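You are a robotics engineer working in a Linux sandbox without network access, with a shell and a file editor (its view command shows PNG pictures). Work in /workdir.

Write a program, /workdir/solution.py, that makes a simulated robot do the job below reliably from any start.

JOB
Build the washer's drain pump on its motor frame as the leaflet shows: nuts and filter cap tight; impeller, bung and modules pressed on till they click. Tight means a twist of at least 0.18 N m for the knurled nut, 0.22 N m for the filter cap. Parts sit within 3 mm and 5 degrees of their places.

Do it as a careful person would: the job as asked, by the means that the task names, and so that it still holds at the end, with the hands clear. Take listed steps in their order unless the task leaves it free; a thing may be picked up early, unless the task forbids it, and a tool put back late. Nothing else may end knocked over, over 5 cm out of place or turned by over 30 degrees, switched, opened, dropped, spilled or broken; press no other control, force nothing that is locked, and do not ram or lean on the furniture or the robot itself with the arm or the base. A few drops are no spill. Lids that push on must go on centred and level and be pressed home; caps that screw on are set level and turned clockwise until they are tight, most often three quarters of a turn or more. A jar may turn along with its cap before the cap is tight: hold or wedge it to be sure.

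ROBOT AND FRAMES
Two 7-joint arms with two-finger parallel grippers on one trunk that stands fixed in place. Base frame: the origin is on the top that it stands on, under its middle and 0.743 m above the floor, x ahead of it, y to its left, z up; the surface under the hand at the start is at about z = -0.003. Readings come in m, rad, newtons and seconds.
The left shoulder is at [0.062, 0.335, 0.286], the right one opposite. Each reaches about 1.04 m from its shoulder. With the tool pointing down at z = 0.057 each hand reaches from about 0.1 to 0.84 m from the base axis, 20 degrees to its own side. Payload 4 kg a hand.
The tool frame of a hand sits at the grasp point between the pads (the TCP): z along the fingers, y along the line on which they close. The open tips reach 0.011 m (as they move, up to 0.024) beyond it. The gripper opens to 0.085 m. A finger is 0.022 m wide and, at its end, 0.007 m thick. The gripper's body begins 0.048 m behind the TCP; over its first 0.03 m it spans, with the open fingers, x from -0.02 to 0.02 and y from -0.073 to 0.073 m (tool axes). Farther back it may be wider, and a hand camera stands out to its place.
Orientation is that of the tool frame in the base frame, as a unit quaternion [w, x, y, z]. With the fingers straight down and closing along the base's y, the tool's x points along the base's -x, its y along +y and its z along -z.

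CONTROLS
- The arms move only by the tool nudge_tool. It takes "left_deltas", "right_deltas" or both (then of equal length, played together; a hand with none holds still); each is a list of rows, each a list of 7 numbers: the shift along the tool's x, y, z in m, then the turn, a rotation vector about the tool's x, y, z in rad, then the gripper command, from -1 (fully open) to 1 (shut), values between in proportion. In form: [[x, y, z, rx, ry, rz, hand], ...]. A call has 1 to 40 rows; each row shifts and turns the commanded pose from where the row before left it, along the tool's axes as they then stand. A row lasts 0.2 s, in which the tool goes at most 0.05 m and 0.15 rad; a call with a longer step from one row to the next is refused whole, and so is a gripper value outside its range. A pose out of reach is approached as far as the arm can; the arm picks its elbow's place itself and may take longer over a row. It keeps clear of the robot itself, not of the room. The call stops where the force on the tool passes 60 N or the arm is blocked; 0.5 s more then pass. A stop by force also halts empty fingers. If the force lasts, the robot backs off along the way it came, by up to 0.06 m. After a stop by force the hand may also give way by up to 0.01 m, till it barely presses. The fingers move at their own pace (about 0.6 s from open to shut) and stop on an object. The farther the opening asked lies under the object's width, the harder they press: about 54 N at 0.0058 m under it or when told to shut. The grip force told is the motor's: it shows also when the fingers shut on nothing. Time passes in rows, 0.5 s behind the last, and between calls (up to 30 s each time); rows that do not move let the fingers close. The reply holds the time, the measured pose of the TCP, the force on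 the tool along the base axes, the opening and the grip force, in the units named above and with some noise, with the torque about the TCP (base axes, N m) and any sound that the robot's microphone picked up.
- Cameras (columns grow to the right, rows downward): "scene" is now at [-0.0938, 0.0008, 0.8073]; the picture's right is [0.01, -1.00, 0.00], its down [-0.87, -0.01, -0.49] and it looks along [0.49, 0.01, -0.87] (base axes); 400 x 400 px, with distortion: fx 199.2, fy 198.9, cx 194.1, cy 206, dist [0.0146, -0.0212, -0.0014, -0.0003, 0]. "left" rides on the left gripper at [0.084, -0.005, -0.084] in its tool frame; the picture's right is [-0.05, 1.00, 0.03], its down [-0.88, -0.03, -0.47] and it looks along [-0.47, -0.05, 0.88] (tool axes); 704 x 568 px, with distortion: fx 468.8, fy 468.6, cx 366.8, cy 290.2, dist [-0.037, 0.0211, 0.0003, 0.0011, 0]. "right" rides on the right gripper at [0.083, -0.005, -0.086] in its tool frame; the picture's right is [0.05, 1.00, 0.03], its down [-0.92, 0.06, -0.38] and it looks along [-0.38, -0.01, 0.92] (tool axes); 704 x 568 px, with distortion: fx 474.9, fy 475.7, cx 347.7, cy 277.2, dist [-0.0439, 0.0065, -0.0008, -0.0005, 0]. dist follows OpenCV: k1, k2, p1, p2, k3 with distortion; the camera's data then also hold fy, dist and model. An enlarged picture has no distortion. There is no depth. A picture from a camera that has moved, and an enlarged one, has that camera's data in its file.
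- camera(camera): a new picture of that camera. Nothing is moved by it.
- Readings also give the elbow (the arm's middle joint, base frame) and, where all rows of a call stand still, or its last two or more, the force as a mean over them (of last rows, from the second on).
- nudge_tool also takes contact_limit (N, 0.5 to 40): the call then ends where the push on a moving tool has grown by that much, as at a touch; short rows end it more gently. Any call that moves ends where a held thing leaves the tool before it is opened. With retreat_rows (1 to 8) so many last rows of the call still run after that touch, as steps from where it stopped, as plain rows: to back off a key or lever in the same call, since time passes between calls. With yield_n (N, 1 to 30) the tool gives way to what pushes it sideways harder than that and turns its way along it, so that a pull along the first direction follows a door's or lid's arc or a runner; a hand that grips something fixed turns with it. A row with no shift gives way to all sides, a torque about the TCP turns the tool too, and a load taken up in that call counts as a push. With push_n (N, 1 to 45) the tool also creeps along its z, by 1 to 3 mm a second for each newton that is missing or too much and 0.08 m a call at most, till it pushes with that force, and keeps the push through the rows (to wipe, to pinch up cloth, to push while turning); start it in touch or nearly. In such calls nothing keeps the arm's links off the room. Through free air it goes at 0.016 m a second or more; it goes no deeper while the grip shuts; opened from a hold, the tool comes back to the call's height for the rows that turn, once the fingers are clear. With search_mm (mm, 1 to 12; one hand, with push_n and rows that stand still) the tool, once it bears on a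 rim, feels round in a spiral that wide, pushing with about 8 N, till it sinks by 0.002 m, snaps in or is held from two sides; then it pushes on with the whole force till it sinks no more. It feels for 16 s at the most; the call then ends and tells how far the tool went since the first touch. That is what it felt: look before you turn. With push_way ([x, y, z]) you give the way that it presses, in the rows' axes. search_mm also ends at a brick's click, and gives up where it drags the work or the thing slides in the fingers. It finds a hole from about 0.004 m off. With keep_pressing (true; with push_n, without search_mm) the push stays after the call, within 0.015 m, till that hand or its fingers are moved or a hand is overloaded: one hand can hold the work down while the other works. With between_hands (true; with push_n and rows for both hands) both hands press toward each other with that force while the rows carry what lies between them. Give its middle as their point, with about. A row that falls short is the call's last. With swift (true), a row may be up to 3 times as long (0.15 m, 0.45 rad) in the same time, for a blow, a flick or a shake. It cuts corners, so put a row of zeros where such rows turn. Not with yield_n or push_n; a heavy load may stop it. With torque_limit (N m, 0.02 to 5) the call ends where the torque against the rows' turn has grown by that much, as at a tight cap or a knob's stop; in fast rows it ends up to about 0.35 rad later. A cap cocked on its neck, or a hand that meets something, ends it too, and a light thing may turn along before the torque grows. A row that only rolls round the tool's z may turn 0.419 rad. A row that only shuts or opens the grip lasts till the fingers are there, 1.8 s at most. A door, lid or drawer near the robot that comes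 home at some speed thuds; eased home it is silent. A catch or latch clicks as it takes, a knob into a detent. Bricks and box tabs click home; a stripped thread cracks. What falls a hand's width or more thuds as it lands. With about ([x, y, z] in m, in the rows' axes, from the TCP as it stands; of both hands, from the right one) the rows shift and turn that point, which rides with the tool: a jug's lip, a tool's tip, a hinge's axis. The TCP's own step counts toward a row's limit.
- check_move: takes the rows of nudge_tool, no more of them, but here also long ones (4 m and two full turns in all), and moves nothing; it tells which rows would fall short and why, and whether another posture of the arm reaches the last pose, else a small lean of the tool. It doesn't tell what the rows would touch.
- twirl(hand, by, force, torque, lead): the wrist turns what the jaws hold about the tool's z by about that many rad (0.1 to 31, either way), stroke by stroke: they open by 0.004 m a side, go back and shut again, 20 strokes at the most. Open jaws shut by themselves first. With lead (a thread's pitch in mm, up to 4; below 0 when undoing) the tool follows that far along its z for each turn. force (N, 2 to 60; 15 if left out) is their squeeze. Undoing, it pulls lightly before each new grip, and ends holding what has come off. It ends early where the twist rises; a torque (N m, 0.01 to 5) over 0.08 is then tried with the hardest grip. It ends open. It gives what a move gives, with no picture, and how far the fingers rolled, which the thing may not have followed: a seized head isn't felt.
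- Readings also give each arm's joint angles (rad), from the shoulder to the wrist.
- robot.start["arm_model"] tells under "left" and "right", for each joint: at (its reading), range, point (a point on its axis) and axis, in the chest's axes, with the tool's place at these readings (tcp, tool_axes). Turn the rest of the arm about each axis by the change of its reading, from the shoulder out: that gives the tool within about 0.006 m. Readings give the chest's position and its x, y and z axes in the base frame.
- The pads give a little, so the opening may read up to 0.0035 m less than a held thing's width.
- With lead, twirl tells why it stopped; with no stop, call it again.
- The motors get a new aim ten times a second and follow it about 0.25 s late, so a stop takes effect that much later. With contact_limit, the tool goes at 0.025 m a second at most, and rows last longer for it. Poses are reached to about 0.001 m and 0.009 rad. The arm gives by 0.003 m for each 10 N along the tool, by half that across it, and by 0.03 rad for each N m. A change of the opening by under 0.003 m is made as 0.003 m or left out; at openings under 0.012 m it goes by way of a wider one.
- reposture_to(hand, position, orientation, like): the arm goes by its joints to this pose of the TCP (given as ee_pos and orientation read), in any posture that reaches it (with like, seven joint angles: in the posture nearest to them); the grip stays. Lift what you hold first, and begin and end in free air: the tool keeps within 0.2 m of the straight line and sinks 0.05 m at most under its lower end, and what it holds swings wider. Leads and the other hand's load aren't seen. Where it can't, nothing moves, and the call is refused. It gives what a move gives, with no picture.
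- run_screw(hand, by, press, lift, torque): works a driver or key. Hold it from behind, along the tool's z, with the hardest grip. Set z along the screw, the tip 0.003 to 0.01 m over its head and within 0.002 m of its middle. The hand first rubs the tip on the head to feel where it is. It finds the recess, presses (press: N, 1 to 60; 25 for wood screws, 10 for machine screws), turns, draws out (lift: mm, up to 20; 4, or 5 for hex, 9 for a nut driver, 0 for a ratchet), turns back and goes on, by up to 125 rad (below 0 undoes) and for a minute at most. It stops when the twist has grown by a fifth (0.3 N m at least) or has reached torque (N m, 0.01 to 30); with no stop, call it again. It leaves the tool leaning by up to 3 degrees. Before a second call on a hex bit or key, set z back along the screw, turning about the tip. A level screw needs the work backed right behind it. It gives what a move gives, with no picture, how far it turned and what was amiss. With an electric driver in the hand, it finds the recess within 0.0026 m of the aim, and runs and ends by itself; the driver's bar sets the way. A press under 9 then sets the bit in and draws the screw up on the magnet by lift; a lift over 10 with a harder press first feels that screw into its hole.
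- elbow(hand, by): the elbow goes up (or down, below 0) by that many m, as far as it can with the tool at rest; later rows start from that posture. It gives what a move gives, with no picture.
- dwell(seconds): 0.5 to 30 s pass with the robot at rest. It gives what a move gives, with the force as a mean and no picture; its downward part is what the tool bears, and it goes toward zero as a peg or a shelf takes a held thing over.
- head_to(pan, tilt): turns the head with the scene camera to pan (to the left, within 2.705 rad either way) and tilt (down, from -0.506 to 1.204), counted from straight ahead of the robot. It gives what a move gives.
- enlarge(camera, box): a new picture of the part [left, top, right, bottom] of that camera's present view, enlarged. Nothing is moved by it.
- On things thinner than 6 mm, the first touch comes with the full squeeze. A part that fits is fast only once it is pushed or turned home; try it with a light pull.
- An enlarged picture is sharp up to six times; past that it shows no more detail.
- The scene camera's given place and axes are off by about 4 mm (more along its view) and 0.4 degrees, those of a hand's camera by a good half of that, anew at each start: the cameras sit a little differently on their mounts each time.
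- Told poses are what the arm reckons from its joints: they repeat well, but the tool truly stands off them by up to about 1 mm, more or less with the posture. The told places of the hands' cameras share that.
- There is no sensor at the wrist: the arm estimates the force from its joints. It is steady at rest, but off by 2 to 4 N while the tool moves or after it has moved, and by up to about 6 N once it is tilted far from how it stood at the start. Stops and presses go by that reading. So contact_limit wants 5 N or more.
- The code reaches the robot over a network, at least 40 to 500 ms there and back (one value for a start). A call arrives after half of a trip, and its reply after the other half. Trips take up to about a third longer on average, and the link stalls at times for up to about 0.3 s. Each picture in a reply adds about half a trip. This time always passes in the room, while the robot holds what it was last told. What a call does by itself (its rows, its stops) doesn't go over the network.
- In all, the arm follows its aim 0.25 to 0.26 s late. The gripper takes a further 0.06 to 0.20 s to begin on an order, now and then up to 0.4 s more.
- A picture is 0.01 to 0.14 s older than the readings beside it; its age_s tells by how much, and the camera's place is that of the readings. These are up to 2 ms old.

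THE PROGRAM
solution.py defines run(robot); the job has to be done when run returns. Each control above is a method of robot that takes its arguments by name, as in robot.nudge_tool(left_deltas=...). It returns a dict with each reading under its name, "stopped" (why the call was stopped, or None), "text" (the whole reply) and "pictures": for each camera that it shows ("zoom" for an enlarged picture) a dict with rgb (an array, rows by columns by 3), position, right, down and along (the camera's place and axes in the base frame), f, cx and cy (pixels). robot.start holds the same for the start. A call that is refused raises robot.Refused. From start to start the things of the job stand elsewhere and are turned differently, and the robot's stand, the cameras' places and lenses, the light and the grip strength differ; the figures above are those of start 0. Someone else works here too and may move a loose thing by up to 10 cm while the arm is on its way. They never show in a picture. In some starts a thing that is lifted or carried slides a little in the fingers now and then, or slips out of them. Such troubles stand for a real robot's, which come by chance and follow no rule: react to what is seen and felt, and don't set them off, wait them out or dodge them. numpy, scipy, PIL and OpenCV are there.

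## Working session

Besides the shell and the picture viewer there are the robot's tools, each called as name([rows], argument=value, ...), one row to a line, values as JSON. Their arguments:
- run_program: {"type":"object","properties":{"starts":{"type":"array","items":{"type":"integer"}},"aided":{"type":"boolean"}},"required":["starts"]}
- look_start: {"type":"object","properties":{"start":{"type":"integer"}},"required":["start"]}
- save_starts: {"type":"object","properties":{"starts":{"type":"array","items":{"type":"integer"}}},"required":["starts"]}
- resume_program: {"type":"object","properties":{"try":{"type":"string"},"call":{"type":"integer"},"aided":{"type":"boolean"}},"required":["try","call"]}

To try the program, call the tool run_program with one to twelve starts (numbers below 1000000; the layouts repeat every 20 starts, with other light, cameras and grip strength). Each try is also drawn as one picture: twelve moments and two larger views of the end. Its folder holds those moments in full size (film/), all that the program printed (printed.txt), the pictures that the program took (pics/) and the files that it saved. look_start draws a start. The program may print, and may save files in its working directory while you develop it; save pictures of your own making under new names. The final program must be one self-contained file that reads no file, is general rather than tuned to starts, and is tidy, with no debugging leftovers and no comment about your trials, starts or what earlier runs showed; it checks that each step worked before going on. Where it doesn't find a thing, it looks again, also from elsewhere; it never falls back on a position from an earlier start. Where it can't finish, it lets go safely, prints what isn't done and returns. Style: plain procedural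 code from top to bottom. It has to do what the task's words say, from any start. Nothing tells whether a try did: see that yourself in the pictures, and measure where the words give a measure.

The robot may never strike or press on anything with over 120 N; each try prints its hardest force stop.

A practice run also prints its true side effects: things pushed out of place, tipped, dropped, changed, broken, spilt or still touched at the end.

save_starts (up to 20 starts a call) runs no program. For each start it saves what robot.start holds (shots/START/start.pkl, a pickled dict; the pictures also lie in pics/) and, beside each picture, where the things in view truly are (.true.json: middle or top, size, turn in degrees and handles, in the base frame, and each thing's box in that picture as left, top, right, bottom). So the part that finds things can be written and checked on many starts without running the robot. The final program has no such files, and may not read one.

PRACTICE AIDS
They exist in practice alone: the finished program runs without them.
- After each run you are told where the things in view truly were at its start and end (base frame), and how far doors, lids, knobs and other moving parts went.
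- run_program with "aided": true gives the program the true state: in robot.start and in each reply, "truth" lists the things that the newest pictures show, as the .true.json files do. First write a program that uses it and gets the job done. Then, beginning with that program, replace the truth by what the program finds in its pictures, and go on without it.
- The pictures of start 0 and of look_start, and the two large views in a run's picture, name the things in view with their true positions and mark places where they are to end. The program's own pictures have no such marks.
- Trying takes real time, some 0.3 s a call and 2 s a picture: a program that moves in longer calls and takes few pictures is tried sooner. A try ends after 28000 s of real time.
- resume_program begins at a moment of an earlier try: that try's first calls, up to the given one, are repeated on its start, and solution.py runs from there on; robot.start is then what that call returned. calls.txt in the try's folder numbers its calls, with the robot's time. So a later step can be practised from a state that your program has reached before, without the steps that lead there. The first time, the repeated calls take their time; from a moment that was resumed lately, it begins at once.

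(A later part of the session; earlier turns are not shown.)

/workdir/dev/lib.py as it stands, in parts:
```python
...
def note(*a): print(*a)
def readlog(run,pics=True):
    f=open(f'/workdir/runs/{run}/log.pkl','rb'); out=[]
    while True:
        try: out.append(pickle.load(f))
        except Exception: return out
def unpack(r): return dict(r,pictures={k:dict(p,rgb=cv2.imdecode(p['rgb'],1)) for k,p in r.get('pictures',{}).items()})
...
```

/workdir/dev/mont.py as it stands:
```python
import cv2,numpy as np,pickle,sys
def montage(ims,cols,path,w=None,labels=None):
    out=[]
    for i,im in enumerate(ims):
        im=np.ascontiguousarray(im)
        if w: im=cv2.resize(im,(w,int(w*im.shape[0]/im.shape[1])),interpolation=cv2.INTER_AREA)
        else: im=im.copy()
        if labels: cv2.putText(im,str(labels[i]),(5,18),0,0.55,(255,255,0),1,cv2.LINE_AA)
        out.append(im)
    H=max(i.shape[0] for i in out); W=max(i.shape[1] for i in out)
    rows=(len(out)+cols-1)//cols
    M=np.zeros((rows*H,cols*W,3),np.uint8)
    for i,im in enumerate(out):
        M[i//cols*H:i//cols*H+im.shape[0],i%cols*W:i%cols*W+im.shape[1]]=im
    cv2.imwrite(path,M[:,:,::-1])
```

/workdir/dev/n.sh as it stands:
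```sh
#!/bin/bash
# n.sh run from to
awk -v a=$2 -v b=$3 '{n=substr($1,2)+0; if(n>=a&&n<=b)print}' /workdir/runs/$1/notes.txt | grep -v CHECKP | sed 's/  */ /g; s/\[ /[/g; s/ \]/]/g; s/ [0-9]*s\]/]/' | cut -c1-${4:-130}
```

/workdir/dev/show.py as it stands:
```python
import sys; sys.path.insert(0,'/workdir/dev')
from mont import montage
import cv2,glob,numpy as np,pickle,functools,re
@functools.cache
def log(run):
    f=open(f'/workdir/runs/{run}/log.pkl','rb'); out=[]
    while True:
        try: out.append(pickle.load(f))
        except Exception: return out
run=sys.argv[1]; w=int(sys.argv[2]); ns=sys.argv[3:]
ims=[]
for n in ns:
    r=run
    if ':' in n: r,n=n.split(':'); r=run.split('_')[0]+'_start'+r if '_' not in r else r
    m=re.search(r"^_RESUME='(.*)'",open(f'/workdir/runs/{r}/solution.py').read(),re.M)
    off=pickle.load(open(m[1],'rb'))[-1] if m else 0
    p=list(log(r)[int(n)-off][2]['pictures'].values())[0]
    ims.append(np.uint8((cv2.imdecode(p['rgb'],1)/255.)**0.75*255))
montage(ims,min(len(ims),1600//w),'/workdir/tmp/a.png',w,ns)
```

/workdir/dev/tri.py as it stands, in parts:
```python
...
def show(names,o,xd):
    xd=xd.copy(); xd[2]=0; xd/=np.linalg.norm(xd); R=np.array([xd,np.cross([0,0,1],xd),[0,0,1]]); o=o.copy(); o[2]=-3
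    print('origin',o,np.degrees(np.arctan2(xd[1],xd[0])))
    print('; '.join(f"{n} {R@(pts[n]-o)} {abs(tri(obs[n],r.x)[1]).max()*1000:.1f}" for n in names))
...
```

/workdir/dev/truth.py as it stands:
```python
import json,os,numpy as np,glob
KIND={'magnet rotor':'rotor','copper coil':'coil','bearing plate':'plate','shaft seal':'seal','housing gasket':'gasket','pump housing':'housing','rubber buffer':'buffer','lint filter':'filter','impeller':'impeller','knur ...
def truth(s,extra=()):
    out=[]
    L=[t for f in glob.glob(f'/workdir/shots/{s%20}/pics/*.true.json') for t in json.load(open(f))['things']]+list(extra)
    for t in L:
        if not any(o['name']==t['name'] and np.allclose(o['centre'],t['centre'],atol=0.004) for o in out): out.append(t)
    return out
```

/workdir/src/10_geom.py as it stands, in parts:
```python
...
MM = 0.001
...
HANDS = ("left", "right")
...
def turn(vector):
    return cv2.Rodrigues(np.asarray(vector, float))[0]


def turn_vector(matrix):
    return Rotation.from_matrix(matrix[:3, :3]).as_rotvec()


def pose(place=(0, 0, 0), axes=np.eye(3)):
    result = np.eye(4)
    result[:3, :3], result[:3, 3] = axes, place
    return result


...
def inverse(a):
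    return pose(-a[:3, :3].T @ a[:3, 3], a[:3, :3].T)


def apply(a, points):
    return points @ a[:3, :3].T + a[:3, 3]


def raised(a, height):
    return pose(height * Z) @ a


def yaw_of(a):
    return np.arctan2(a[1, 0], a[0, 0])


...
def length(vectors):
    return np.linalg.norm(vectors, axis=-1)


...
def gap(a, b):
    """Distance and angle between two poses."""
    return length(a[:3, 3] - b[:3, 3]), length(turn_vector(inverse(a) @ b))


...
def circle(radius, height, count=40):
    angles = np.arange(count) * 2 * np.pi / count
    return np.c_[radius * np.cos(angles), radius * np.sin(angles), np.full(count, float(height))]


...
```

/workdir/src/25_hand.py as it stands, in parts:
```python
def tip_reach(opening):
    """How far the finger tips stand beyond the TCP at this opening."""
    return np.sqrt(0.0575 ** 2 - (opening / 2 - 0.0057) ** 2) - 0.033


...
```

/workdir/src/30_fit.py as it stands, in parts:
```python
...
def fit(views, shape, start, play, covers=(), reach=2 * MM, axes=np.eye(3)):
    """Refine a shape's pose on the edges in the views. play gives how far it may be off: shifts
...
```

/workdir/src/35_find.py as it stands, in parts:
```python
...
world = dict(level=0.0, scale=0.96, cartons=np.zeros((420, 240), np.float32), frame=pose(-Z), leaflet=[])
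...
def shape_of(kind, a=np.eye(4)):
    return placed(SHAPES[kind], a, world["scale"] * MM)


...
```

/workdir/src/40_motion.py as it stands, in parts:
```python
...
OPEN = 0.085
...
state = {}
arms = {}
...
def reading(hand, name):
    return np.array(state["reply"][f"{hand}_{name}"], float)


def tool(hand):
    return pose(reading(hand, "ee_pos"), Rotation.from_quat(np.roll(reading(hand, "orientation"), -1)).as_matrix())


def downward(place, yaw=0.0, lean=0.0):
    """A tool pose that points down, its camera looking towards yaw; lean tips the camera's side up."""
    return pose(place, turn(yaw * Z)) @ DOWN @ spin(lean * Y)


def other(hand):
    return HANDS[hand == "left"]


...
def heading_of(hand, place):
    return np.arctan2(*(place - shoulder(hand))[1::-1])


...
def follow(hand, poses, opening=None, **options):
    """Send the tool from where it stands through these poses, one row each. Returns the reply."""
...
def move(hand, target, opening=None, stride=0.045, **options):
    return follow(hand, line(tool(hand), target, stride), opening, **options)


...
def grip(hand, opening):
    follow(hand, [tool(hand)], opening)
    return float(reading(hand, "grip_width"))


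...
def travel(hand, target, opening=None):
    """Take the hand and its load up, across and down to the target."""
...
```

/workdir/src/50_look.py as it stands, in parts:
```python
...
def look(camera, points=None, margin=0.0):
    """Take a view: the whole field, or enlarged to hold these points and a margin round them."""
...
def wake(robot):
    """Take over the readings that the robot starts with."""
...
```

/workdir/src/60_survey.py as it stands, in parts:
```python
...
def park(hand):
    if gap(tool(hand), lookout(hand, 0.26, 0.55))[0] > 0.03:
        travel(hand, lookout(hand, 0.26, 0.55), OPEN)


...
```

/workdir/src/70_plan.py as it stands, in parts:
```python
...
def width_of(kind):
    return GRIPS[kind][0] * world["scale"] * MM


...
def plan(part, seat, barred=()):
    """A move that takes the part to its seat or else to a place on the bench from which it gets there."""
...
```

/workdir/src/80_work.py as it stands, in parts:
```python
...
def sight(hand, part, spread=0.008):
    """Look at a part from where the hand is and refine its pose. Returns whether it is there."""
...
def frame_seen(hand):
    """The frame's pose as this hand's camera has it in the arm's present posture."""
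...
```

View /workdir/tmp/a.png

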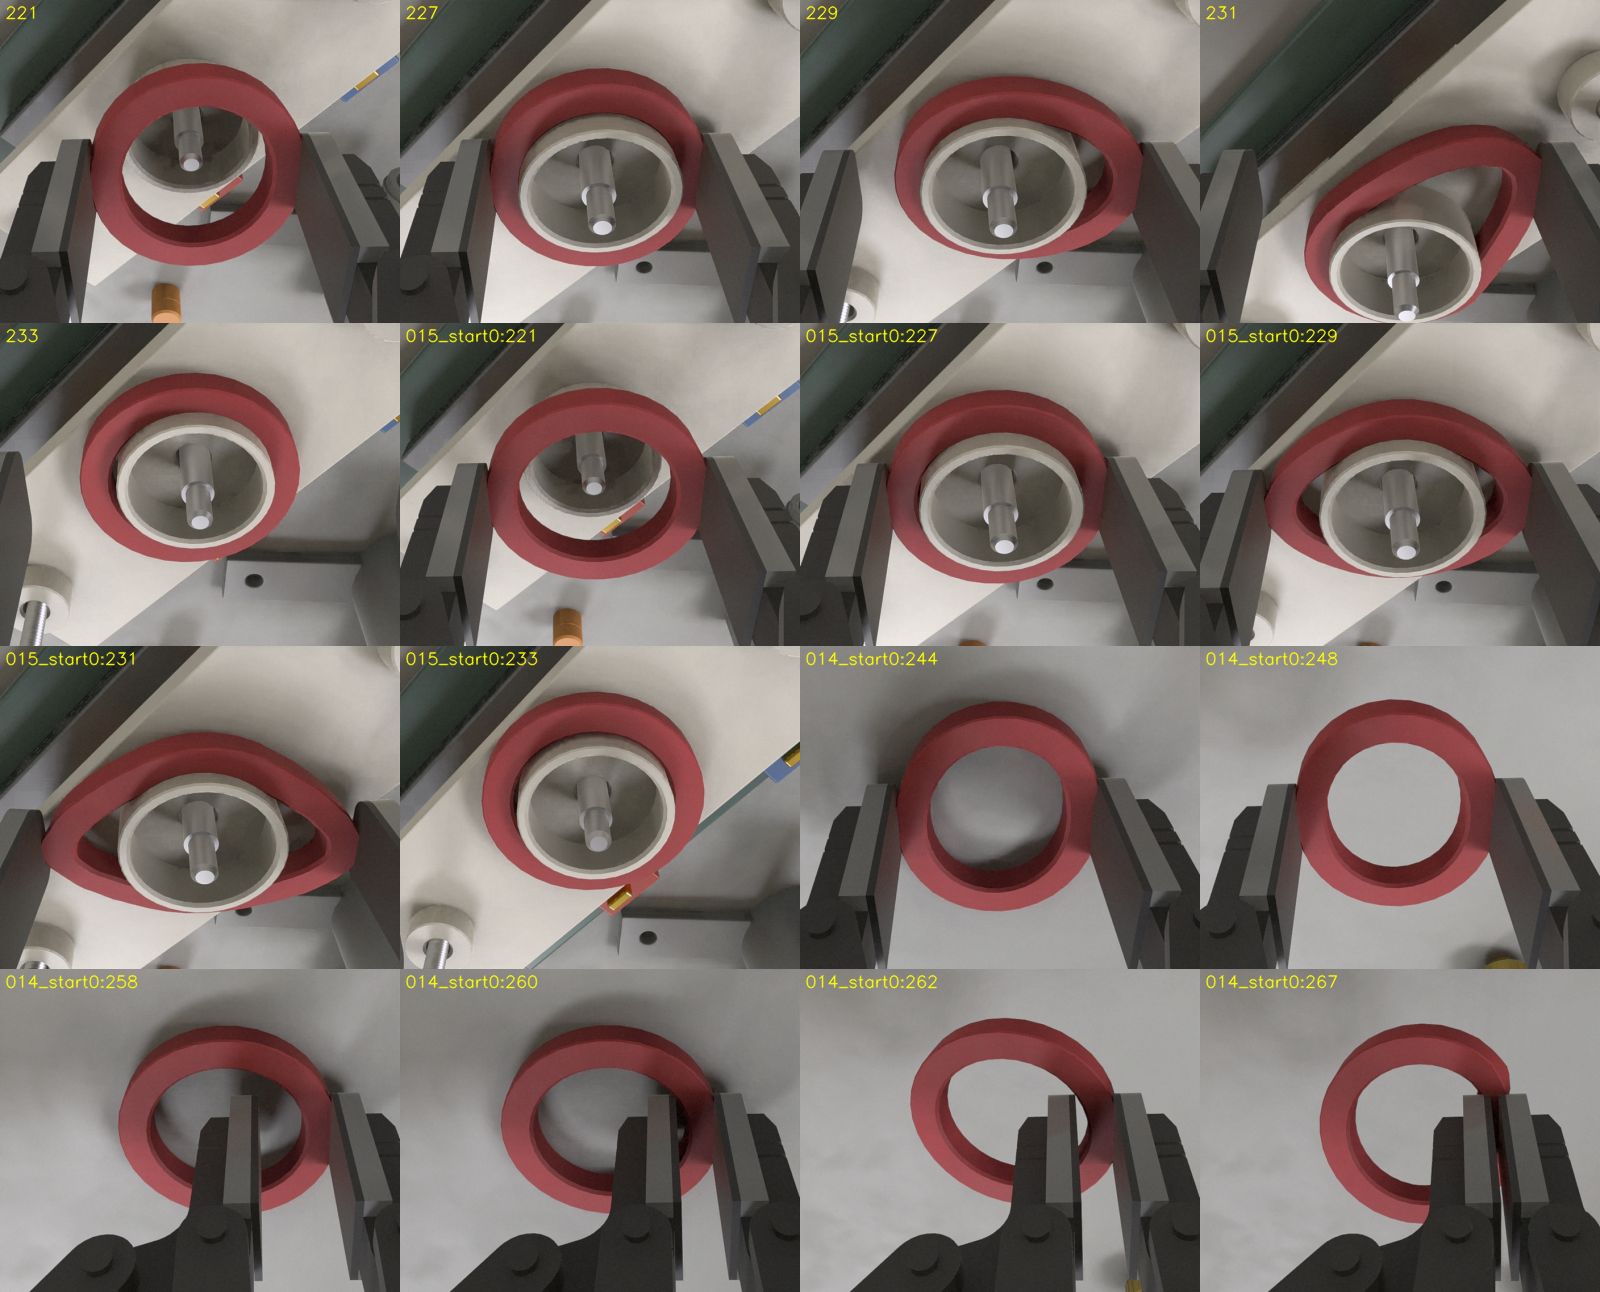

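```bash
cd /workdir && cat > dev/e9.py <<'EOF'
def run(robot):
    wake(robot); s=world['scale']*MM
    part=[p for p in parts if p['kind']=='gasket'][0]; seat=world['frame']@pose(64*s*Z)
    step=plan(part,seat); h=step['hand']; park(other(h)); w=width_of('gasket'); sh=shape_of('gasket')
    yaw=yaw_of(part['pose']@step['grasp'])+np.pi; yaw2=yaw_of(step['goal']@step['grasp'])+np.pi
    def see(what,held):
        v=look(h,apply(tool(h),circle(0.05,0.015)),0.006)
        r=[fit([v],sh,v['tool']@pose(d*Z)@held,[3*MM,3*MM,3*MM,0.1,0.15,0.03],axes=v['tool'][:3,:3]) for d in (0,0.003)]
        wh,su=max(r,key=lambda e:e[1]); r=inverse(v['tool'])@wh; g=float(reading(h,'grip_width'))
        note('pic',what,'%.2f'%su,'past tips',(r[:3,3]-tip_reach(g)*Z)/MM,'tilt',np.degrees(r[:2,2]),'w %.1f'%(g/MM),reading(h,'grip_force'))
        return r
    travel(h,downward(part['pose'][:3,3]+0.06*Z,yaw),w+0.01); floor=world['level']
    for d,sq in ((0.5,6),(0.5,6),(2,6),(2,9)):
        if not sight(h,part,0.01): break
        T=downward(np.r_[part['pose'][:2,3],floor+d*MM+tip_reach(w-sq*MM)],yaw)
        move(h,raised(T,0.02),w+0.01); move(h,raised(T,0.015))
        move(h,T,stride=0.003); follow(h,[T]*3); note('at',(tool(h)[:3,3]-T[:3,3])/MM,reading(h,'wrist_force'))
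        grip(h,w-sq*MM); held=inverse(tool(h))@part['pose']; part['pose']=None
        move(h,raised(T,0.03),stride=0.005); held=see('up',held)
        yaw=yaw2; floor=seat[2,3]; G=downward(seat[:3,3]+(tip_reach(w-sq*MM)+d*MM)*Z,yaw)
        travel(h,pose(-0.15*X)@raised(G,0.08)); travel(h,raised(G,0.035)); held=see('over',held)
        G=frame_seen(h)@inverse(world['frame'])@G@pose((-held[0,3],0,0))
        move(h,raised(G,0.022)); move(h,raised(G,0.018)); move(h,G,stride=0.003,contact_limit=8); see('down',held)
        grip(h,OPEN); see('open',held)
        for z in (0.012,0.02,0.04): move(h,raised(G,z),stride=0.003); see('rise',held)
        part['pose']=seat; yaw2+=0.6
EOF
./ex e9 017_start0/ck04.pkl
cat > res <<'EOF'
#!/bin/bash
# res run width : notes + montage of 'pic' notes
cd /workdir; dev/n.sh $1 0 9999 ${3:-140}; python dev/show.py $1 $2 $(grep pic runs/$1/notes.txt | sed 's/\[//; s/ .*//') && echo ok
EOF
chmod +x res
```

```text
(no output)
```

resume_program(try="017_start0", call=227)

```text
start 0: the program ran to its end; ended at 441 s after 94 calls; force stops 0; side effects: none; picture: runs/019_start0/film.png
truly, at the start (base frame, m): magnet rotor middle [0.548, 0.143, 0.029], turned -99.0 degrees; copper coil middle [0.515, -0.181, 0.011], turned 139.0 degrees; copper coil middle [0.634, -0.453, 0.011], turned 159.0 degrees; bearing plate middle [0.255, 0.31, 0.008], turned -103.0 degrees; shaft seal middle [0.437, -0.479, 0.003], turned -131.0 degrees; housing gasket middle [0.351, 0.165, 0.001]; pump housing middle [0.342, -0.029, 0.028], turned -139.0 degrees; rubber buffer middle [0.442, 0.163, 0.002], turned 29.0 degrees; lint filter middle [0.35, -0.299, 0.019], turned 68.0 degrees; impeller middle [0.353, -0.165, 0.004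], turned 74.0 degrees; knurled nut middle [0.204, 0.179, 0.005], turned -17.0 degrees; knurled nut middle [0.548, -0.154, 0.005], turned 23.0 degrees; filter cap middle [0.433, -0.202, 0.018], turned -67.0 degrees; drain bung middle [0.376, 0.076, 0.006], turned 44.0 degrees; cut-out module middle [0.434, -0.27, 0.005], turned -12.0 degrees; capacitor module middle [0.352, -0.216, 0.005], turned 132.0 degrees
truly, at the end (base frame, m): magnet rotor middle [0.485, -0.044, 0.052], turned -129.0 degrees; bearing plate middle [0.484, -0.043, 0.063], turned -90.0 degrees; shaft seal middle [0.437, -0.479, 0.003], turned -131.0 degrees; housing gasket middle [0.492, -0.041, 0.072]; pump housing middle [0.342, -0.029, 0.028], turned -139.0 degrees; rubber buffer middle [0.296, -0.331, 0.002], turned -78.0 degrees; lint filter middle [0.35, -0.299, 0.019], turned 68.0 degrees; knurled nut middle [0.204, 0.179, 0.005], turned -17.0 degrees; filter cap middle [0.433, -0.202, 0.018], turned -67.0 degrees; cut-out module middle [0.434, -0.27, 0.005], turned -12.0 degrees; capacitor module middle [0.352, -0.216, 0.005], turned 132.0 degrees; leaflet middle [0.703, -0.04, 0.133], turned -89.0 degrees; drive belt pack middle [0.372, -0.59, 0.026], turned -90.0 degrees; ribbed rest middle [0.484, 0.285, 0.004], turned -50.0 degrees
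```

```bash
cd /workdir && ./res 019_start0 228 | grep -v -E "rise|open"
```

```text
[234] sight gasket left 0.99 [-0.33 0.29 0.31] [0.07 0.1 0.25]
[238] at [0.78 0.29 0.48] [0.6 0.5 -1.5]
[241] pic up 0.64 past tips [-3.14 -0.1 6.83] tilt [7.64 0.61] w 49.9 0.3
[249] pic over 0.64 past tips [-3.17 0.02 6.71] tilt [9.95 0.86] w 49.9 0.4
[250] frame 0.75 [0.78 0.25 0.24]
[254] pic down 0.43 past tips [-6.43 0.44 12.92] tilt [16.75 -0.99] w 49.9 1.4
[263] sight gasket left 0.77 [-1.17 -0.99 -0.56] [-0.24 -0.19 -2.32]
[267] at [-0.2 -0.28 0.88] [-0.6 1.6 -0.9]
[270] pic up 0.61 past tips [-3.84 0.18 8.48] tilt [7.9 0.44] w 49.3 0.0
[278] pic over 0.94 past tips [-3.39 0.17 8.63] tilt [10.38 0.76] w 49.3 0.0
[279] frame 0.79 [0.47 0.59 0.09]
[283] pic down 0.56 past tips [-12.12 0.39 18.65] tilt [24.43 6.42] w 49.6 1.6
[292] sight gasket left 0.42 [1.72 0.23 0.16] [0.01 0.05 0.58]
[296] at [0.11 0. 0.28] [-1.1 2.2 -1.5]
[299] pic up 0.66 past tips [-4.76 0.37 7.16] tilt [14.63 0.13] w 49.3 0.8
[307] pic over 0.65 past tips [-7.16 0.74 10.95] tilt [25.33 -2.51] w 49.3 0.1
[308] frame 0.75 [0.46 0.88 0.15]
[312] pic down 0.53 past tips [-9.91 1.58 13.31] tilt [26.34 -4.49] w 49.3 0.5
[321] sight gasket left 0.18 [6.79 2.97 0.06] [-0.01 0. -1.34]
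ok
```

View /workdir/tmp/a.png

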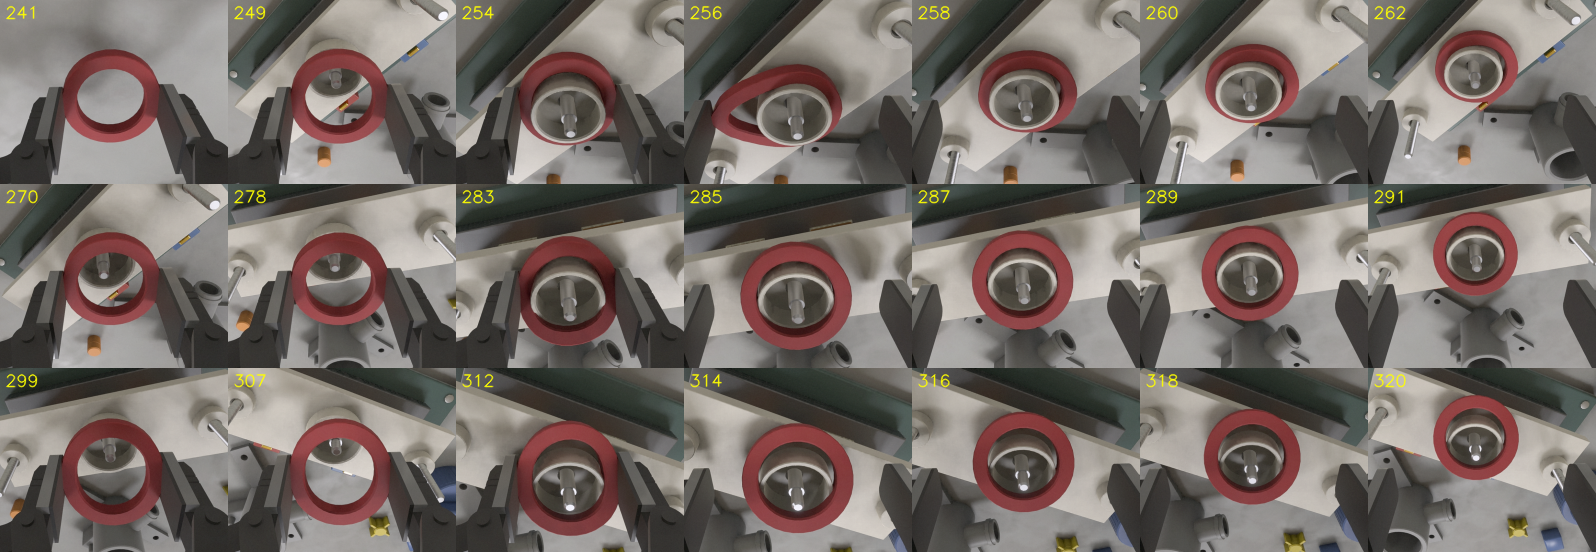

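```bash
cd /workdir && cat > dev/holds.py <<'EOF'
import re,sys,glob,numpy as np,collections
S=collections.defaultdict(list)
for f in sorted(sum((glob.glob(f'/workdir/runs/{a}*/notes.txt') for a in sys.argv[1:]),[])):
    for l in open(f):
        if '== plan' in l: kind=l.split()[4]
        if '] hold' in l:
            v=[np.array(x.split(),float) for x in re.findall(r'\[([-\d. e+]+)\]',l)]
            if np.linalg.norm(v[0])>1.5 or np.linalg.norm(v[1])>3:
                if kind!='gasket' or len(sys.argv)>2: print(f.split('/')[-2][4:],kind,' '.join(l.split()))
            else: S[kind].append(np.r_[v[0],v[1]])
np.set_printoptions(precision=2,suppress=True)
for k,v in S.items(): print(k,len(v),np.mean(v,0)[[0,2,4]],np.std(v,0)[[0,2,4]])
EOF
python dev/holds.py 017
```

```text
start0 buffer [376 601s] hold 0.75/0.83 [-1.88 0.03 1.92] [ 0.94 -1.27 0.14] w 16.7
start0 filter [489 1075s] hold 0.76/0.87 [-3.85 0.53 3.36] [-0.56 -1.78 0.32] w 37.2
start0 cap [518 1117s] hold 0.78/0.73 [-0.16 0.01 0.22] [ 0.01 -0.96 -2.92] w 58.0
start0 capacitor [699 1552s] hold 0.08/0.92 [-8.88 1.32 3.66] [-0.08 -8.68 0.15] w 11.5
start1 impeller [546 888s] hold 0.84/0.86 [-0.55 -0.01 -0.36] [ 0.08 -5.75 0.15] w 29.3
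start1 impeller [558 917s] hold 0.85/0.86 [-1.27 -0.09 1.66] [ 0.23 -0.4 0.17] w 29.3
start1 capacitor [851 1885s] hold 0.92/0.91 [ 0.31 -0.02 0.09] [ 0.28 3.7 -0.01] w 20.4
start1 capacitor [955 2127s] hold 0.90/0.89 [ 0.91 0.17 -2.15] [ 0.17 -2.69 -0.47] w 20.9
start1 capacitor [962 2150s] hold 0.94/0.89 [-2.47 -0.46 2.7 ] [ 0.18 -2.88 -0.56] w 20.9
start1 capacitor [972 2172s] hold 0.93/0.89 [-3.91 -0.08 2.48] [-1.56 -7.57 0.23] w 20.9
start4 seal [357 556s] hold 0.76/0.81 [-1.15 -0.11 1.22] [ 0.3 -1.01 -0.06] w 19.2
start4 filter [559 1230s] hold 0.78/0.90 [-2.57 -0.04 1.8 ] [ 0.07 -1.67 -0.19] w 35.3
start4 filter [564 1234s] hold 0.93/0.90 [ 2.71 0.11 -1.89] [-0.2 1.77 0.59] w 35.3
start5 coil [183 297s] hold 0.92/0.98 [-1.22 0.11 1.75] [-0.07 -1.24 0.05] w 26.0
start5 coil [188 305s] hold 0.83/0.98 [ 7.76 -0.15 -0.09] [-0.1 22.18 0.26] w 26.0
start5 coil [196 321s] hold 0.83/0.98 [-5.02 -0.32 4.22] [-0.19 5.17 -0.36] w 26.0
start5 cut-out [630 1456s] hold 0.94/0.96 [-0.97 -0.13 2.22] [-0.19 -3.53 -0.73] w 21.3
start5 cut-out [701 1596s] hold 0.98/0.95 [0.95 0.13 1.19] [-0.22 -0.51 0.45] w 21.3
start5 cut-out [747 1700s] hold 0.98/0.89 [-1.73 0.02 2.74] [ 0.3 -1.11 0.01] w 21.3
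start5 cut-out [772 1776s] hold 0.23/0.89 [4.67 3.2 1.92] [ 0.42 21.91 -0.28] w 11.2
rotor 15 [-0.07  0.07 -0.01] [0.13 0.18 0.12]
coil 21 [-0.01  0.   -0.07] [0.05 0.11 0.17]
plate 10 [ 0.   -0.03  0.02] [0.05 0.08 0.14]
seal 7 [-0.4   0.49 -0.25] [0.36 0.43 0.44]
impeller 13 [-0.13  0.07 -0.41] [0.41 0.45 0.69]
housing 8 [-0.12  0.04 -0.1 ] [0.09 0.07 0.09]
buffer 15 [-0.36  0.42 -0.33] [0.34 0.4  0.36]
nut 16 [-0.24  0.26 -0.2 ] [0.18 0.18 0.18]
filter 5 [-0.08  0.27  0.44] [0.27 0.49 0.81]
cap 7 [-0.06  0.07 -0.02] [0.14 0.13 0.1 ]
capacitor 51 [-0.19  0.14  0.04] [0.28 0.36 0.89]
cut-out 44 [ 0.03 -0.05 -0.29] [0.25 0.31 0.51]
gasket 1 [-0.23  0.19  1.  ] [0. 0. 0.]
```

```bash
cd /workdir && dev/n.sh 016_start0 234 999 110; dev/n.sh 015_start0 242 999 100 | head -50; for s in 2 4 5; do echo == $s; a=$(grep 'CHECKPOINT 5' runs/017_start$s/notes.txt | sed 's/\[//; s/ .*//'); b=$(grep 'CHECKPOINT 7' runs/017_start$s/notes.txt | sed 's/\[//; s/ .*//'); dev/n.sh 017_start$s $a $b 100 | grep -v -E "frame|hold"; done
```

```text
[241] sight seal right score 0.91 [-0.56 0.5 0.56] [-0.1 -0.02 -0.07]
[249] pic over 0.0201 11.0 [0.1 -0.6 -1.]
[250] in hand 0.85 [-0.17 0.05 -0.] [0. -0.03 -0.42]
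[250] in hand 0.89 [-0.86 0.17 0.86] [0.33 -0.56 -0.26]
[251] frame 0.66 [-0.8 0.17 -0.83] [-0.12 -0.02 -0.08]
[252] [-0.14 -0.07 17.34]
[253] [0.06 -0.17 16.44]
[254] held [0.36 0.43 86.34] [0.3 -0.4 2.8] 0.0201 11.5 []
[255] held [0.46 0.53 84.54] [0.9 0.4 5.8] 0.0201 11.9 []
[256] held [0.26 0.33 81.94] [1. 1.2 6.4] 0.0211 15.5 []
[257] held [0.46 0.23 80.44] [1.4 0.3 9.9] 0.0211 15.6 []
[258] held [-0.14 0.03 78.14] [1.2 -1. 12.6] 0.0211 16.4 []
[259] held [-0.04 0.13 73.24] [-0.2 -0.1 9.4] 0.0211 16.1 []
[260] held [-0.14 0.23 73.04] [-0.8 0.8 10.] 0.0211 15.9 []
[263] pic zfit seal [-0.25 0.49 73.98] [-0.45 0.06 0.13] 0.98
[269] 16 [-0.59 0.17 90.26] [0.8 -1. 0.8] []
[270] 14 [0.42 0.15 89.65] [0.9 -0.8 1.2] []
[271] 12 [-0.01 -0.53 86.62] [1.4 -0.7 1.7] []
[272] 10 [-0.1 0.38 85.2] [1.2 -0.8 0.1] []
[273] 8 [0.18 0.05 84.39] [0.6 -0.8 2.9] []
[274] 6 [-0.03 0.4 84.39] [-0.2 -1.6 7.8] []
[275] 4 [-0.86 0.46 80.44] [0.2 -2.7 10.7] []
[276] 2 [-0.57 0.15 77.1] [-0.9 -1.6 10.2] []
[277] 0 [-0.43 0.28 76.08] [0.9 -0.9 11.8] []
[278] -2 [-0.45 0.38 76.08] [-0.2 -1.8 17.] []
[279] -4 [-0.55 0.48 76.08] [-2.7 -2.1 26.6] []
[280] -6 [-0.48 0.42 76.08] [-5.2 -4.7 38.1] []
[281] pic pressed 0.0093 0.3 [-5.2 -4.7 38.1]
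[283] pic zfit seal [0.04 0.21 75.07] [4.38 2.75 0.1] 0.85
[249] sight seal right score 0.94 [-0.59 0.28 0.55] [-0.1 -0.02 -0.03]
[257] pic over 0.0208 4.1 [1.1 -0.6 -0.4]
[258] in hand 0.98 [0.19 -0.36 -0.] [-0. -0.05 0.15]
[258] in hand 0.98 [-0.03 -0.33 0.28] [-0.13 -0.38 -0.19]
[259] frame 0.65 [-0.83 0.14 -0.97] [-0.11 -0.02 -0.1]
[260] [-0.29 -0.61 16.94]
[261] [0.01 0.69 16.84]
[262] None [0.81 0.39 3.64]
[263] pic down 0.0208 5.5 [-1.2 -1.2 7.]
[265] pic open 0.0295 0.1 [0.4 -0.5 -0.2]
[267] pic wide 0.0468 0.1 [0.4 -0.5 -0.2]
[269] pic zfit seal [0.17 0.62 81.] [-1.36 -1.73 0.11] 0.99
[274] stopped in row 7 (right hand): the force on the tool changed by as much as was asked; the comm
[275] pic pressed 0.0096 0.1 [1.6 -1.5 0.8]
[277] pic zfit seal [-0.3 1.07 79.53] [-0.85 0.15 -0.15] 0.98
== 2
== 4
[344] sight gasket right 0.00 [0. 0. 0.] [0. 0. 0.]
[344] !!!! NOT SEATED gasket
[344] == plan seal left 0.00 lean 0 
[351] sight seal left 0.98 [2.63 -3.07 0.09] [0.03 0.01 -1.33]
[355] gripped 19.2 of 20.8, 12 N, 0.81 [-0.31 0.04 0.47]
[366] lowered [0.51 -0.5 2.35] [-1.7 -0.1 10.2] False None
[366] end [0.51 -0.5 2.35]
[375] pressed [0.85 -0.76 13.16] [0.6 -0.1 1.2] None
[376] push 45.0 {'search_mm': 2} [0.2 -0.5 1.6] ['the left tool went since the first touch: [-0.0022
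[376] searched [-1.25 -0.26 0.46]
[380] sight seal left 0.99 [-0.96 0.03 0.31] [0.06 0.01 -1.6]
[380] == plan impeller left 0.00 lean -0 
[384] sight impeller left 0.97 [2.24 -2.21 0.09] [-0.05 -0.08 0.53]
[388] gripped 29.1 of 29.3, 48 N, 0.93 [0.12 -0.21 -0.25]
[399] lowered [0.68 -0.77 1.34] [1.1 0.6 8.6] False None
[400] push 18 {} [-1.5 1.7 18.1] []
[401] push 32 {} [-4.2 2.9 30.4] ['heard: snap']
[401] end [2.18 -1.57 -2.66]
[405] sight impeller left 0.95 [-0.2 -0.15 0.1] [0.01 -0.06 -0.95]
[405] == plan housing left 0.00 lean -0 
== 5
[276] sight gasket left 0.96 [-0.01 0.46 -0.06] [-0.21 -0.11 -0.43]
[276] == plan seal left 0.00 lean 0 
[280] sight seal left 0.97 [0.63 0.19 0.3] [0.02 0.02 1.01]
[284] gripped 19.6 of 21.2, 12 N, 0.74 [0.1 -0.09 0.2]
[295] lowered [0.38 -0.54 2.42] [-1.2 3.8 11.1] False None
[295] end [0.38 -0.54 2.42]
[304] pressed [0.21 -0.6 13.09] [0. 2.6 3.8] None
[305] push 45.0 {'search_mm': 2} [0.6 0.6 9.8] ['the left tool went since the first touch: [-0.0011,
[305] searched [-0.59 -2.1 12.59]
[309] sight seal left 0.17 [0.08 -0.42 0.] [-0. -0. 2.43]
[309] !!!! NOT SEATED seal
[309] == plan impeller right 0.00 lean -0 
[316] sight impeller right 0.97 [0.26 -0.02 0.16] [0.04 -0.07 -0.3]
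[320] gripped 29.7 of 29.9, 39 N, 0.88 [0.13 0.23 0.53]
[331] lowered [0.61 0.11 8.79] [-0.5 -4.1 1.1] True None
[332] push 12 {'search_mm': 3} [0.5 -3.2 2.4] ['the right tool went since the first touch: [-0.0016,
[332] searched [-0.59 1.21 0.29]
[333] push 18 {} [-1.8 -4.3 18.] []
[334] push 32 {} [-4.4 -5.7 31.4] ['heard: snap']
[334] end [0.51 0.81 -2.61]
[338] sight impeller right 0.52 [-0.7 0.33 0.05] [-0.01 0. -0.3]
[338] == plan housing right 0.00 lean -0 
```

```bash
cd /workdir && cat > dev/t9.py <<'EOF'
exec(open('/workdir/dev/lib.py').read())
D=[]
for run in ['017_start0','017_start4','017_start5']:
    L=readlog(run); class_=type('R',(),dict(start=unpack(L[0][2]),Refused=Exception))
    w,a,p,st,_=pickle.load(open(f'runs/{run}/ck01.pkl','rb')); arms.update(a); state.update(st); state['reply']=L[0][2]
    for n,(name,k,r) in enumerate(L):
        if not isinstance(r,dict) or 'time_s' not in r: continue
        if name=='nudge_tool' and not r['stopped'] and 'push_n' not in k:
            h=[x for x in HANDS if x+'_deltas' in k][0]; T=T0=tool(h); q0=reading(h,'joint angles')
            for row in k[h+'_deltas']: T=T@pose(row[:3],turn(row[3:6]))
            state['reply']=r; e=tool(h)[:3,3]-T[:3,3]; d=T[:3,3]-T0[:3,3]; R=turn(heading_of(h,T[:3,3])*Z)
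            if length(d[:2])<0.003 and length(reading(h,'wrist_force'))<4: D.append(np.r_[d@R/MM,e@R/MM,len(k[h+'_deltas']),'contact_limit' in k,np.degrees(turn_vector(tool(h)@inverse(T))@R)])
        state['reply']=r
D=np.array(D)
for lo,hi in ((-99,-20),(-20,-7),(-7,-2),(-2,-.01),(-.01,.01),(.01,7),(7,99)):
    for c in (0,1):
        s=(D[:,2]>lo)&(D[:,2]<=hi)&(D[:,7]==c)
        if s.sum()>2: print(lo,hi,c,s.sum(),D[s,3:6].mean(0),D[s,3:6].std(0),D[s,8:].std(0))
EOF
python dev/t9.py
```

```text
-99 -20 0 47 [-0.026  0.024 -0.298] [0.564 0.444 0.519] [0.181 0.139 0.157]
-99 -20 1 74 [-0.048 -0.006 -0.174] [0.468 0.44  0.679] [0.165 0.193 0.179]
-20 -7 0 131 [-0.027 -0.004  0.055] [0.413 0.443 0.399] [0.193 0.165 0.182]
-20 -7 1 4 [0.075 0.317 0.153] [0.249 0.497 1.154] [0.243 0.119 0.127]
-7 -2 0 158 [ 0.089 -0.02  -0.021] [0.424 0.41  0.44 ] [0.173 0.202 0.193]
-2 -0.01 0 53 [ 0.121 -0.025  0.001] [0.427 0.434 0.489] [0.153 0.177 0.161]
-0.01 0.01 0 123 [0.034 0.026 0.017] [0.271 0.301 0.454] [0.144 0.12  0.146]
0.01 7 0 83 [ 0.112  0.042 -0.002] [0.36  0.438 0.376] [0.197 0.161 0.189]
7 99 0 252 [-0.232  0.02  -0.981] [0.631 0.772 2.665] [0.205 0.241 0.384]
```

```bash
cd /workdir && cat >> dev/t9.py <<'EOF'
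s=(np.abs(D[:,:3]).max(1)<1e-6); print(s.sum(), np.percentile(length(D[s,3:5]),[10,30,50,70,90]), D[s,6][:40])
print(np.round(length(D[s,3:5])[:60],1))
s=(D[:,2]<-2); print(np.percentile(length(D[s,3:5]),[10,30,50,70,90,99]))
EOF
python dev/t9.py | tail -7; python - <<'EOF'
exec(open('/workdir/dev/lib.py').read())
L=readlog('017_start0')
for n in (296,321,330): print([l for l in L[n][2]['text'].split('\n') if not l.startswith(('time','left_','right_','chest','head'))])
EOF
```

```text
-0.01 0.01 0 123 [0.034 0.026 0.017] [0.271 0.301 0.454] [0.144 0.12  0.146]
0.01 7 0 83 [ 0.112  0.042 -0.002] [0.36  0.438 0.376] [0.197 0.161 0.189]
7 99 0 252 [-0.232  0.02  -0.981] [0.631 0.772 2.665] [0.205 0.241 0.384]
121 [0.1   0.1   0.141 0.283 0.671] [1. 1. 1. 1. 1. 1. 1. 1. 1. 1. 1. 1. 1. 1. 1. 1. 1. 1. 1. 1. 1. 1. 1. 1. 1. 1. 1. 1. 1. 1. 1. 1. 1. 1. 1. 1. 1. 1. 1. 1.]
[0.1 0.2 0.1 0.4 0.1 0.1 0.1 0.4 0.1 0.1 0.5 0.4 0.2 0.3 0.1 0.1 0.2 0.1 0.3 1.1 0.9 0.1 0.7 0.1 1.5 0.2 0.  0.1 0.  0.4 0.1 0.2 0.1 0.1 0.2 0.1 0.1 0.4 1.1 0.2 0.3 0.2 0.7 0.2 0.4 0.1 0.1 0.1 0.
 0.5 0.8 0.6 0.1 0.3 0.1 0.1 0.1 0.1 0.1 0.1]
[0.198 0.381 0.517 0.702 0.974 1.287]
["right joints allow a turn about the tool's z of: [4.538, -3.142]", "stopped in row 15 (right hand): the force on the tool changed by as much as was asked; the commanded pose now lies on the row's line, as far along as the tool got"]
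["right joints allow a turn about the tool's z of: [3.316, -4.538]", 'the right tool went since the first touch: [-0.0014, -0.0014, -0.0021]']
["right joints allow a turn about the tool's z of: [3.316, -4.538]", 'heard: snap']
```

```bash
cd /workdir && cat > dev/t9.py <<'EOF'
exec(open('/workdir/dev/lib.py').read())
run='017_start0'
L=readlog(run)
w,a,p,st,_=pickle.load(open(f'runs/{run}/ck01.pkl','rb')); arms.update(a); state.update(st); state['reply']=L[0][2]
C={h:tool(h) for h in HANDS}
np.set_printoptions(precision=1)
for n,(name,k,r) in enumerate(L[:335]):
    if not isinstance(r,dict) or 'time_s' not in r: continue
    if name=='nudge_tool':
        h=[x for x in HANDS if x+'_deltas' in k][0]; T=T0=tool(h)
        for row in k[h+'_deltas']: T=T@pose(row[:3],turn(row[3:6])); C[h]=C[h]@pose(row[:3],turn(row[3:6]))
        state['reply']=r
        if n<22 or n>302: print(n,h[0],len(k[h+'_deltas']),'d%.0f'%(gap(T,T0)[0]/MM),(tool(h)-T)[:3,3]/MM,(tool(h)-C[h])[:3,3]/MM,reading(h,'wrist_force')[2],'stop' if r['stopped'] else '',[x for x in k if 'deltas' not in x])
    state['reply']=r
EOF
python dev/t9.py
```

```text
2 r 14 d386 [ 0.1 -0.   0.3] [ 0.1 -0.   0.3] -1.6  []
3 r 2 d0 [-0.1 -0.1  0.3] [ 0.  -0.1  0.6] -1.0  []
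5 l 14 d193 [ 0.5  0.  -0.4] [ 0.5  0.1 -0. ] -0.9  []
6 l 2 d1 [-0.7 -0.2  0.8] [-0.2 -0.1  0.8] -0.6  []
9 l 11 d319 [-0.  -0.7  0.4] [-0.2 -0.  -0.1] -1.2  []
10 l 2 d1 [ 0.4 -0.9  0.3] [ 0.2 -0.9  0.2] -1.3  []
13 l 9 d242 [-1.7  1.1 -1.3] [-0.4  0.1  0.3] 1.6  []
14 l 2 d2 [ 0.2 -0.7  0.3] [-0.2 -0.6  0.6] 0.3  []
17 l 9 d300 [ 0.2  0.3 -1.6] [ 0.  -0.2 -0. ] 0.4  []
18 l 2 d2 [0.  0.  0.5] [ 0.  -0.2  0.5] -0.4  []
21 l 7 d201 [-0.   0.5 -1.2] [-0.2  0.3  0.3] -0.5  []
303 r 7 d189 [ 0.2 -0.7 -0.5] [-2.5  1.7 29.8] 1.0  []
304 r 2 d14 [-0.1  0.6  0.1] [-2.5  2.3 29.9] 0.7  []
306 r 1 d5 [-0.2  0.2 -0.3] [-2.8  2.6 29.6] 1.4  []
307 r 11 d55 [-0.3 -0.2 -0.3] [-2.9  2.6 29.2] 1.6  ['contact_limit']
308 r 1 d0 [ 0.3 -0.2  0.6] [-2.6  2.4 29.8] 1.8  []
310 r 3 d30 [ 0.3 -0.1  0.2] [-2.5  2.2 30. ] -1.4  []
312 r 2 d53 [0.3 0.1 0.9] [-2.5  2.3 30.9] -1.9  []
314 r 11 d181 [-0.2 -0.1 -1.4] [-3.2  2.7 29.9] -0.6  []
315 r 2 d6 [ 0.1 -0.5  0.1] [-3.   2.3 30. ] 1.3  []
318 r 2 d8 [-0.2  0.7 -0.1] [-3.2  3.  30. ] 1.9  []
319 r 2 d5 [ 0.7 -0.1  0.5] [-2.5  2.9 30.5] 1.4  []
320 r 6 d16 [ 0.5 -0.1 13.3] [-2.   2.8 43.8] 0.9 stop ['contact_limit']
321 r 8 d0 [-0.8 -1.2 -2.3] [-2.8  1.6 41.5] 5.9  ['push_n', 'push_way', 'search_mm']
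322 r 2 d16 [-0.6 -0.7 -4.3] [-3.6  0.7 37.2] -1.5  []
325 r 2 d3 [-0.4 -0.4 -0.6] [-3.9  0.3 36.6] 0.9  []
326 r 2 d4 [-0.2 -0.7  0.6] [-4.1 -0.4 37.2] 2.3  []
327 r 6 d17 [-0.1  0.7 10.2] [-4.3  0.3 47.4] 0.2 stop ['contact_limit']
328 r 8 d0 [-0.6  0.  -6.6] [-4.9  0.3 40.8] 1.3 stop ['push_n', 'push_way', 'search_mm']
329 r 8 d0 [1.  1.1 0.2] [-3.9  1.4 41. ] 18.0  ['push_n', 'push_way']
330 r 8 d0 [ 0.7 -0.3 -2.7] [-3.2  1.1 38.3] 31.9  ['push_n', 'push_way']
331 r 1 d0 [-0.2  0.  -0.1] [-3.4  1.1 38.2] 0.7  []
332 r 7 d60 [ -0.7  -1.  -16.7] [-5.3  0.2 21.6] 0.2  []
```

```bash
cd /workdir && cat > dev/t9.py <<'EOF'
exec(open('/workdir/dev/lib.py').read())
np.set_printoptions(precision=1)
def show(run,lo,hi):
  L=readlog(run); state['reply']=[x[2] for x in L[:lo] if isinstance(x[2],dict) and 'time_s' in x[2]][-1]
  C={h:tool(h) for h in HANDS}; print(run)
  for n,(name,k,r) in list(enumerate(L))[lo:hi]:
    if not isinstance(r,dict) or 'time_s' not in r: continue
    if name=='nudge_tool':
        h=[x for x in HANDS if x+'_deltas' in k][0]; T=T0=tool(h)
        for row in k[h+'_deltas']: T=T@pose(row[:3],turn(row[3:6])); C[h]=C[h]@pose(row[:3],turn(row[3:6]))
        state['reply']=r
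        print(n,h[0],len(k[h+'_deltas']),'dz%.0f'%((T-T0)[2,3]/MM),(tool(h)-C[h])[:3,3]/MM,'F',reading(h,'wrist_force')[2],'w%.1f'%(reading(h,'grip_width')/MM),{x:k[x] for x in k if 'deltas' not in x and 'way' not in x},[l[:150] for l in r['text'].split('\n') if not l.startswith(('time','left','right','chest','head','stopped in row'))],'STOP'*bool(r['stopped']))
    elif name=='twirl': state['reply']=r; print(n,name); C[k['hand']]=tool(k['hand'])
    state['reply']=r
show('017_start0',326,339); show('017_start1',581,593); show('017_start0',294,300); show('017_start0',286,293)
L=readlog('017_start0'); print(L[333][2].keys())
EOF
python dev/t9.py
```

```text
017_start0
326 r 2 dz-4 [-0.2 -0.7  0.6] F 2.3 w30.4 {} [] 
327 r 6 dz-17 [-0.3 -0.1 10.8] F 0.2 w30.4 {'contact_limit': 8} [] STOP
328 r 8 dz0 [-0.9 -0.1  4.2] F 1.3 w30.4 {'push_n': 12, 'search_mm': 3} ['the right tool went since the first touch: [-0.0012, -0.0003, -0.0064]'] STOP
329 r 8 dz0 [0.1 1.  4.4] F 18.0 w30.4 {'push_n': 18} [] 
330 r 8 dz0 [0.8 0.7 1.7] F 31.9 w30.4 {'push_n': 32} ['heard: snap'] 
331 r 1 dz0 [0.6 0.7 1.6] F 0.7 w39.1 {} [] 
332 r 7 dz60 [ -1.4  -0.  -15.1] F 0.2 w39.1 {} [] 
336 r 22 dz207 [ -4.8   1.9 -16.3] F -0.5 w84.9 {} [] 
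337 r 2 dz1 [ -4.5   1.5 -17. ] F -0.7 w84.9 {} [] 
017_start1
581 l 2 dz-5 [-0.1  0.8  0.1] F 2.3 w29.3 {} [] 
582 l 6 dz-15 [-0.2  0.9 10.9] F 2.1 w29.3 {'contact_limit': 8} [] STOP
583 l 8 dz0 [-1.6  1.3  7. ] F 7.7 w29.3 {'push_n': 12, 'search_mm': 3} ['the left tool went since the first touch: [-0.0017, 0.001, -0.004]'] 
584 l 8 dz0 [-0.7  0.7  4.8] F 16.9 w29.3 {'push_n': 18} [] 
585 l 8 dz0 [1.1 0.5 0.8] F 30.9 w29.3 {'push_n': 32} ['heard: snap'] 
586 l 1 dz0 [0.8 0.7 0.5] F -0.3 w37.9 {} [] 
587 l 7 dz60 [ -1.8   3.1 -17.6] F 0.6 w37.2 {} [] 
591 l 24 dz219 [  1.2   4.  -16. ] F 0.8 w85.3 {} ['heard: thud'] 
592 l 2 dz1 [  1.8   4.1 -16.5] F 1.2 w85.3 {} [] 
017_start0
294 r 3 dz-10 [ 0.1 -0.4 -0. ] F 0.2 w8.7 {} [] 
295 r 3 dz-6 [ 0.7  0.1 -0.5] F 1.0 w8.7 {} [] 
296 r 17 dz-34 [ 1.9  1.5 23.2] F 1.0 w8.7 {'contact_limit': 30} [] STOP
297 r 8 dz0 [ 1.5  1.8 23.1] F 9.4 w8.7 {'push_n': 45.0, 'search_mm': 2} ['the right tool went since the first touch: [-0.0005, 0.0006, 0.0]'] 
298 r 3 dz11 [ 0.1  1.1 18.2] F -0.9 w8.7 {} [] 
299 r 1 dz40 [-0.2  1.4 18.1] F 0.5 w60.5 {} [] 
017_start0
286 r 2 dz-5 [-0.3 -1.1 -0. ] F 2.9 w20.5 {} [] 
287 r 7 dz-20 [ 0.4 -0.8  6.1] F 14.6 w21.7 {'contact_limit': 20} [] 
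288 r 1 dz0 [-0.1 -0.7  6.1] F 2.7 w30.4 {} [] 
289 r 6 dz60 [ 0.4 -0.9  0.5] F 0.7 w30.4 {} [] 
291 r 7 dz-24 [-0.4 -0.4  0.5] F -0.4 w39.1 {} [] 
292 r 2 dz0 [-0.2 -0.8  0.3] F 0.3 w39.1 {} [] 
dict_keys(['stopped', 'text', '0.96 times; it has an f, cx and cy of its own', 'pictures'])
```

```bash
cd /workdir && for s in 0 1 4 5; do grep "pic slot" runs/017_start$s/notes.txt | head -4 | sed "s/^/$s /" | cut -c1-34; done | tr '\n' ';'; python dev/show.py 017_start0 266 $(for s in 0 1 4 5; do grep "pic slot" runs/017_start$s/notes.txt | head -4 | sed "s/\[/$s:/; s/ .*//"; done) && echo ok
```

```text
0 [539 1198s] pic slot -0.01069688;0 [544 1206s] pic slot -0.15962791;1 [812 1816s] pic slot 0.1381197;1 [817 1825s] pic slot 0.018877983;4 [614 1365s] pic slot 0.08384323;4 [619 1372s] pic slot 0.058294773;4 [655 1430s] pic slot 0.13306999;4 [660 1438s] pic slot 0.07287741;5 [549 1312s] pic slot -0.3109808;5 [554 1322s] pic slot -0.01866579;5 [612 1421s] pic slot 0.03456974;5 [617 1428s] pic slot 0.08765316;ok
```

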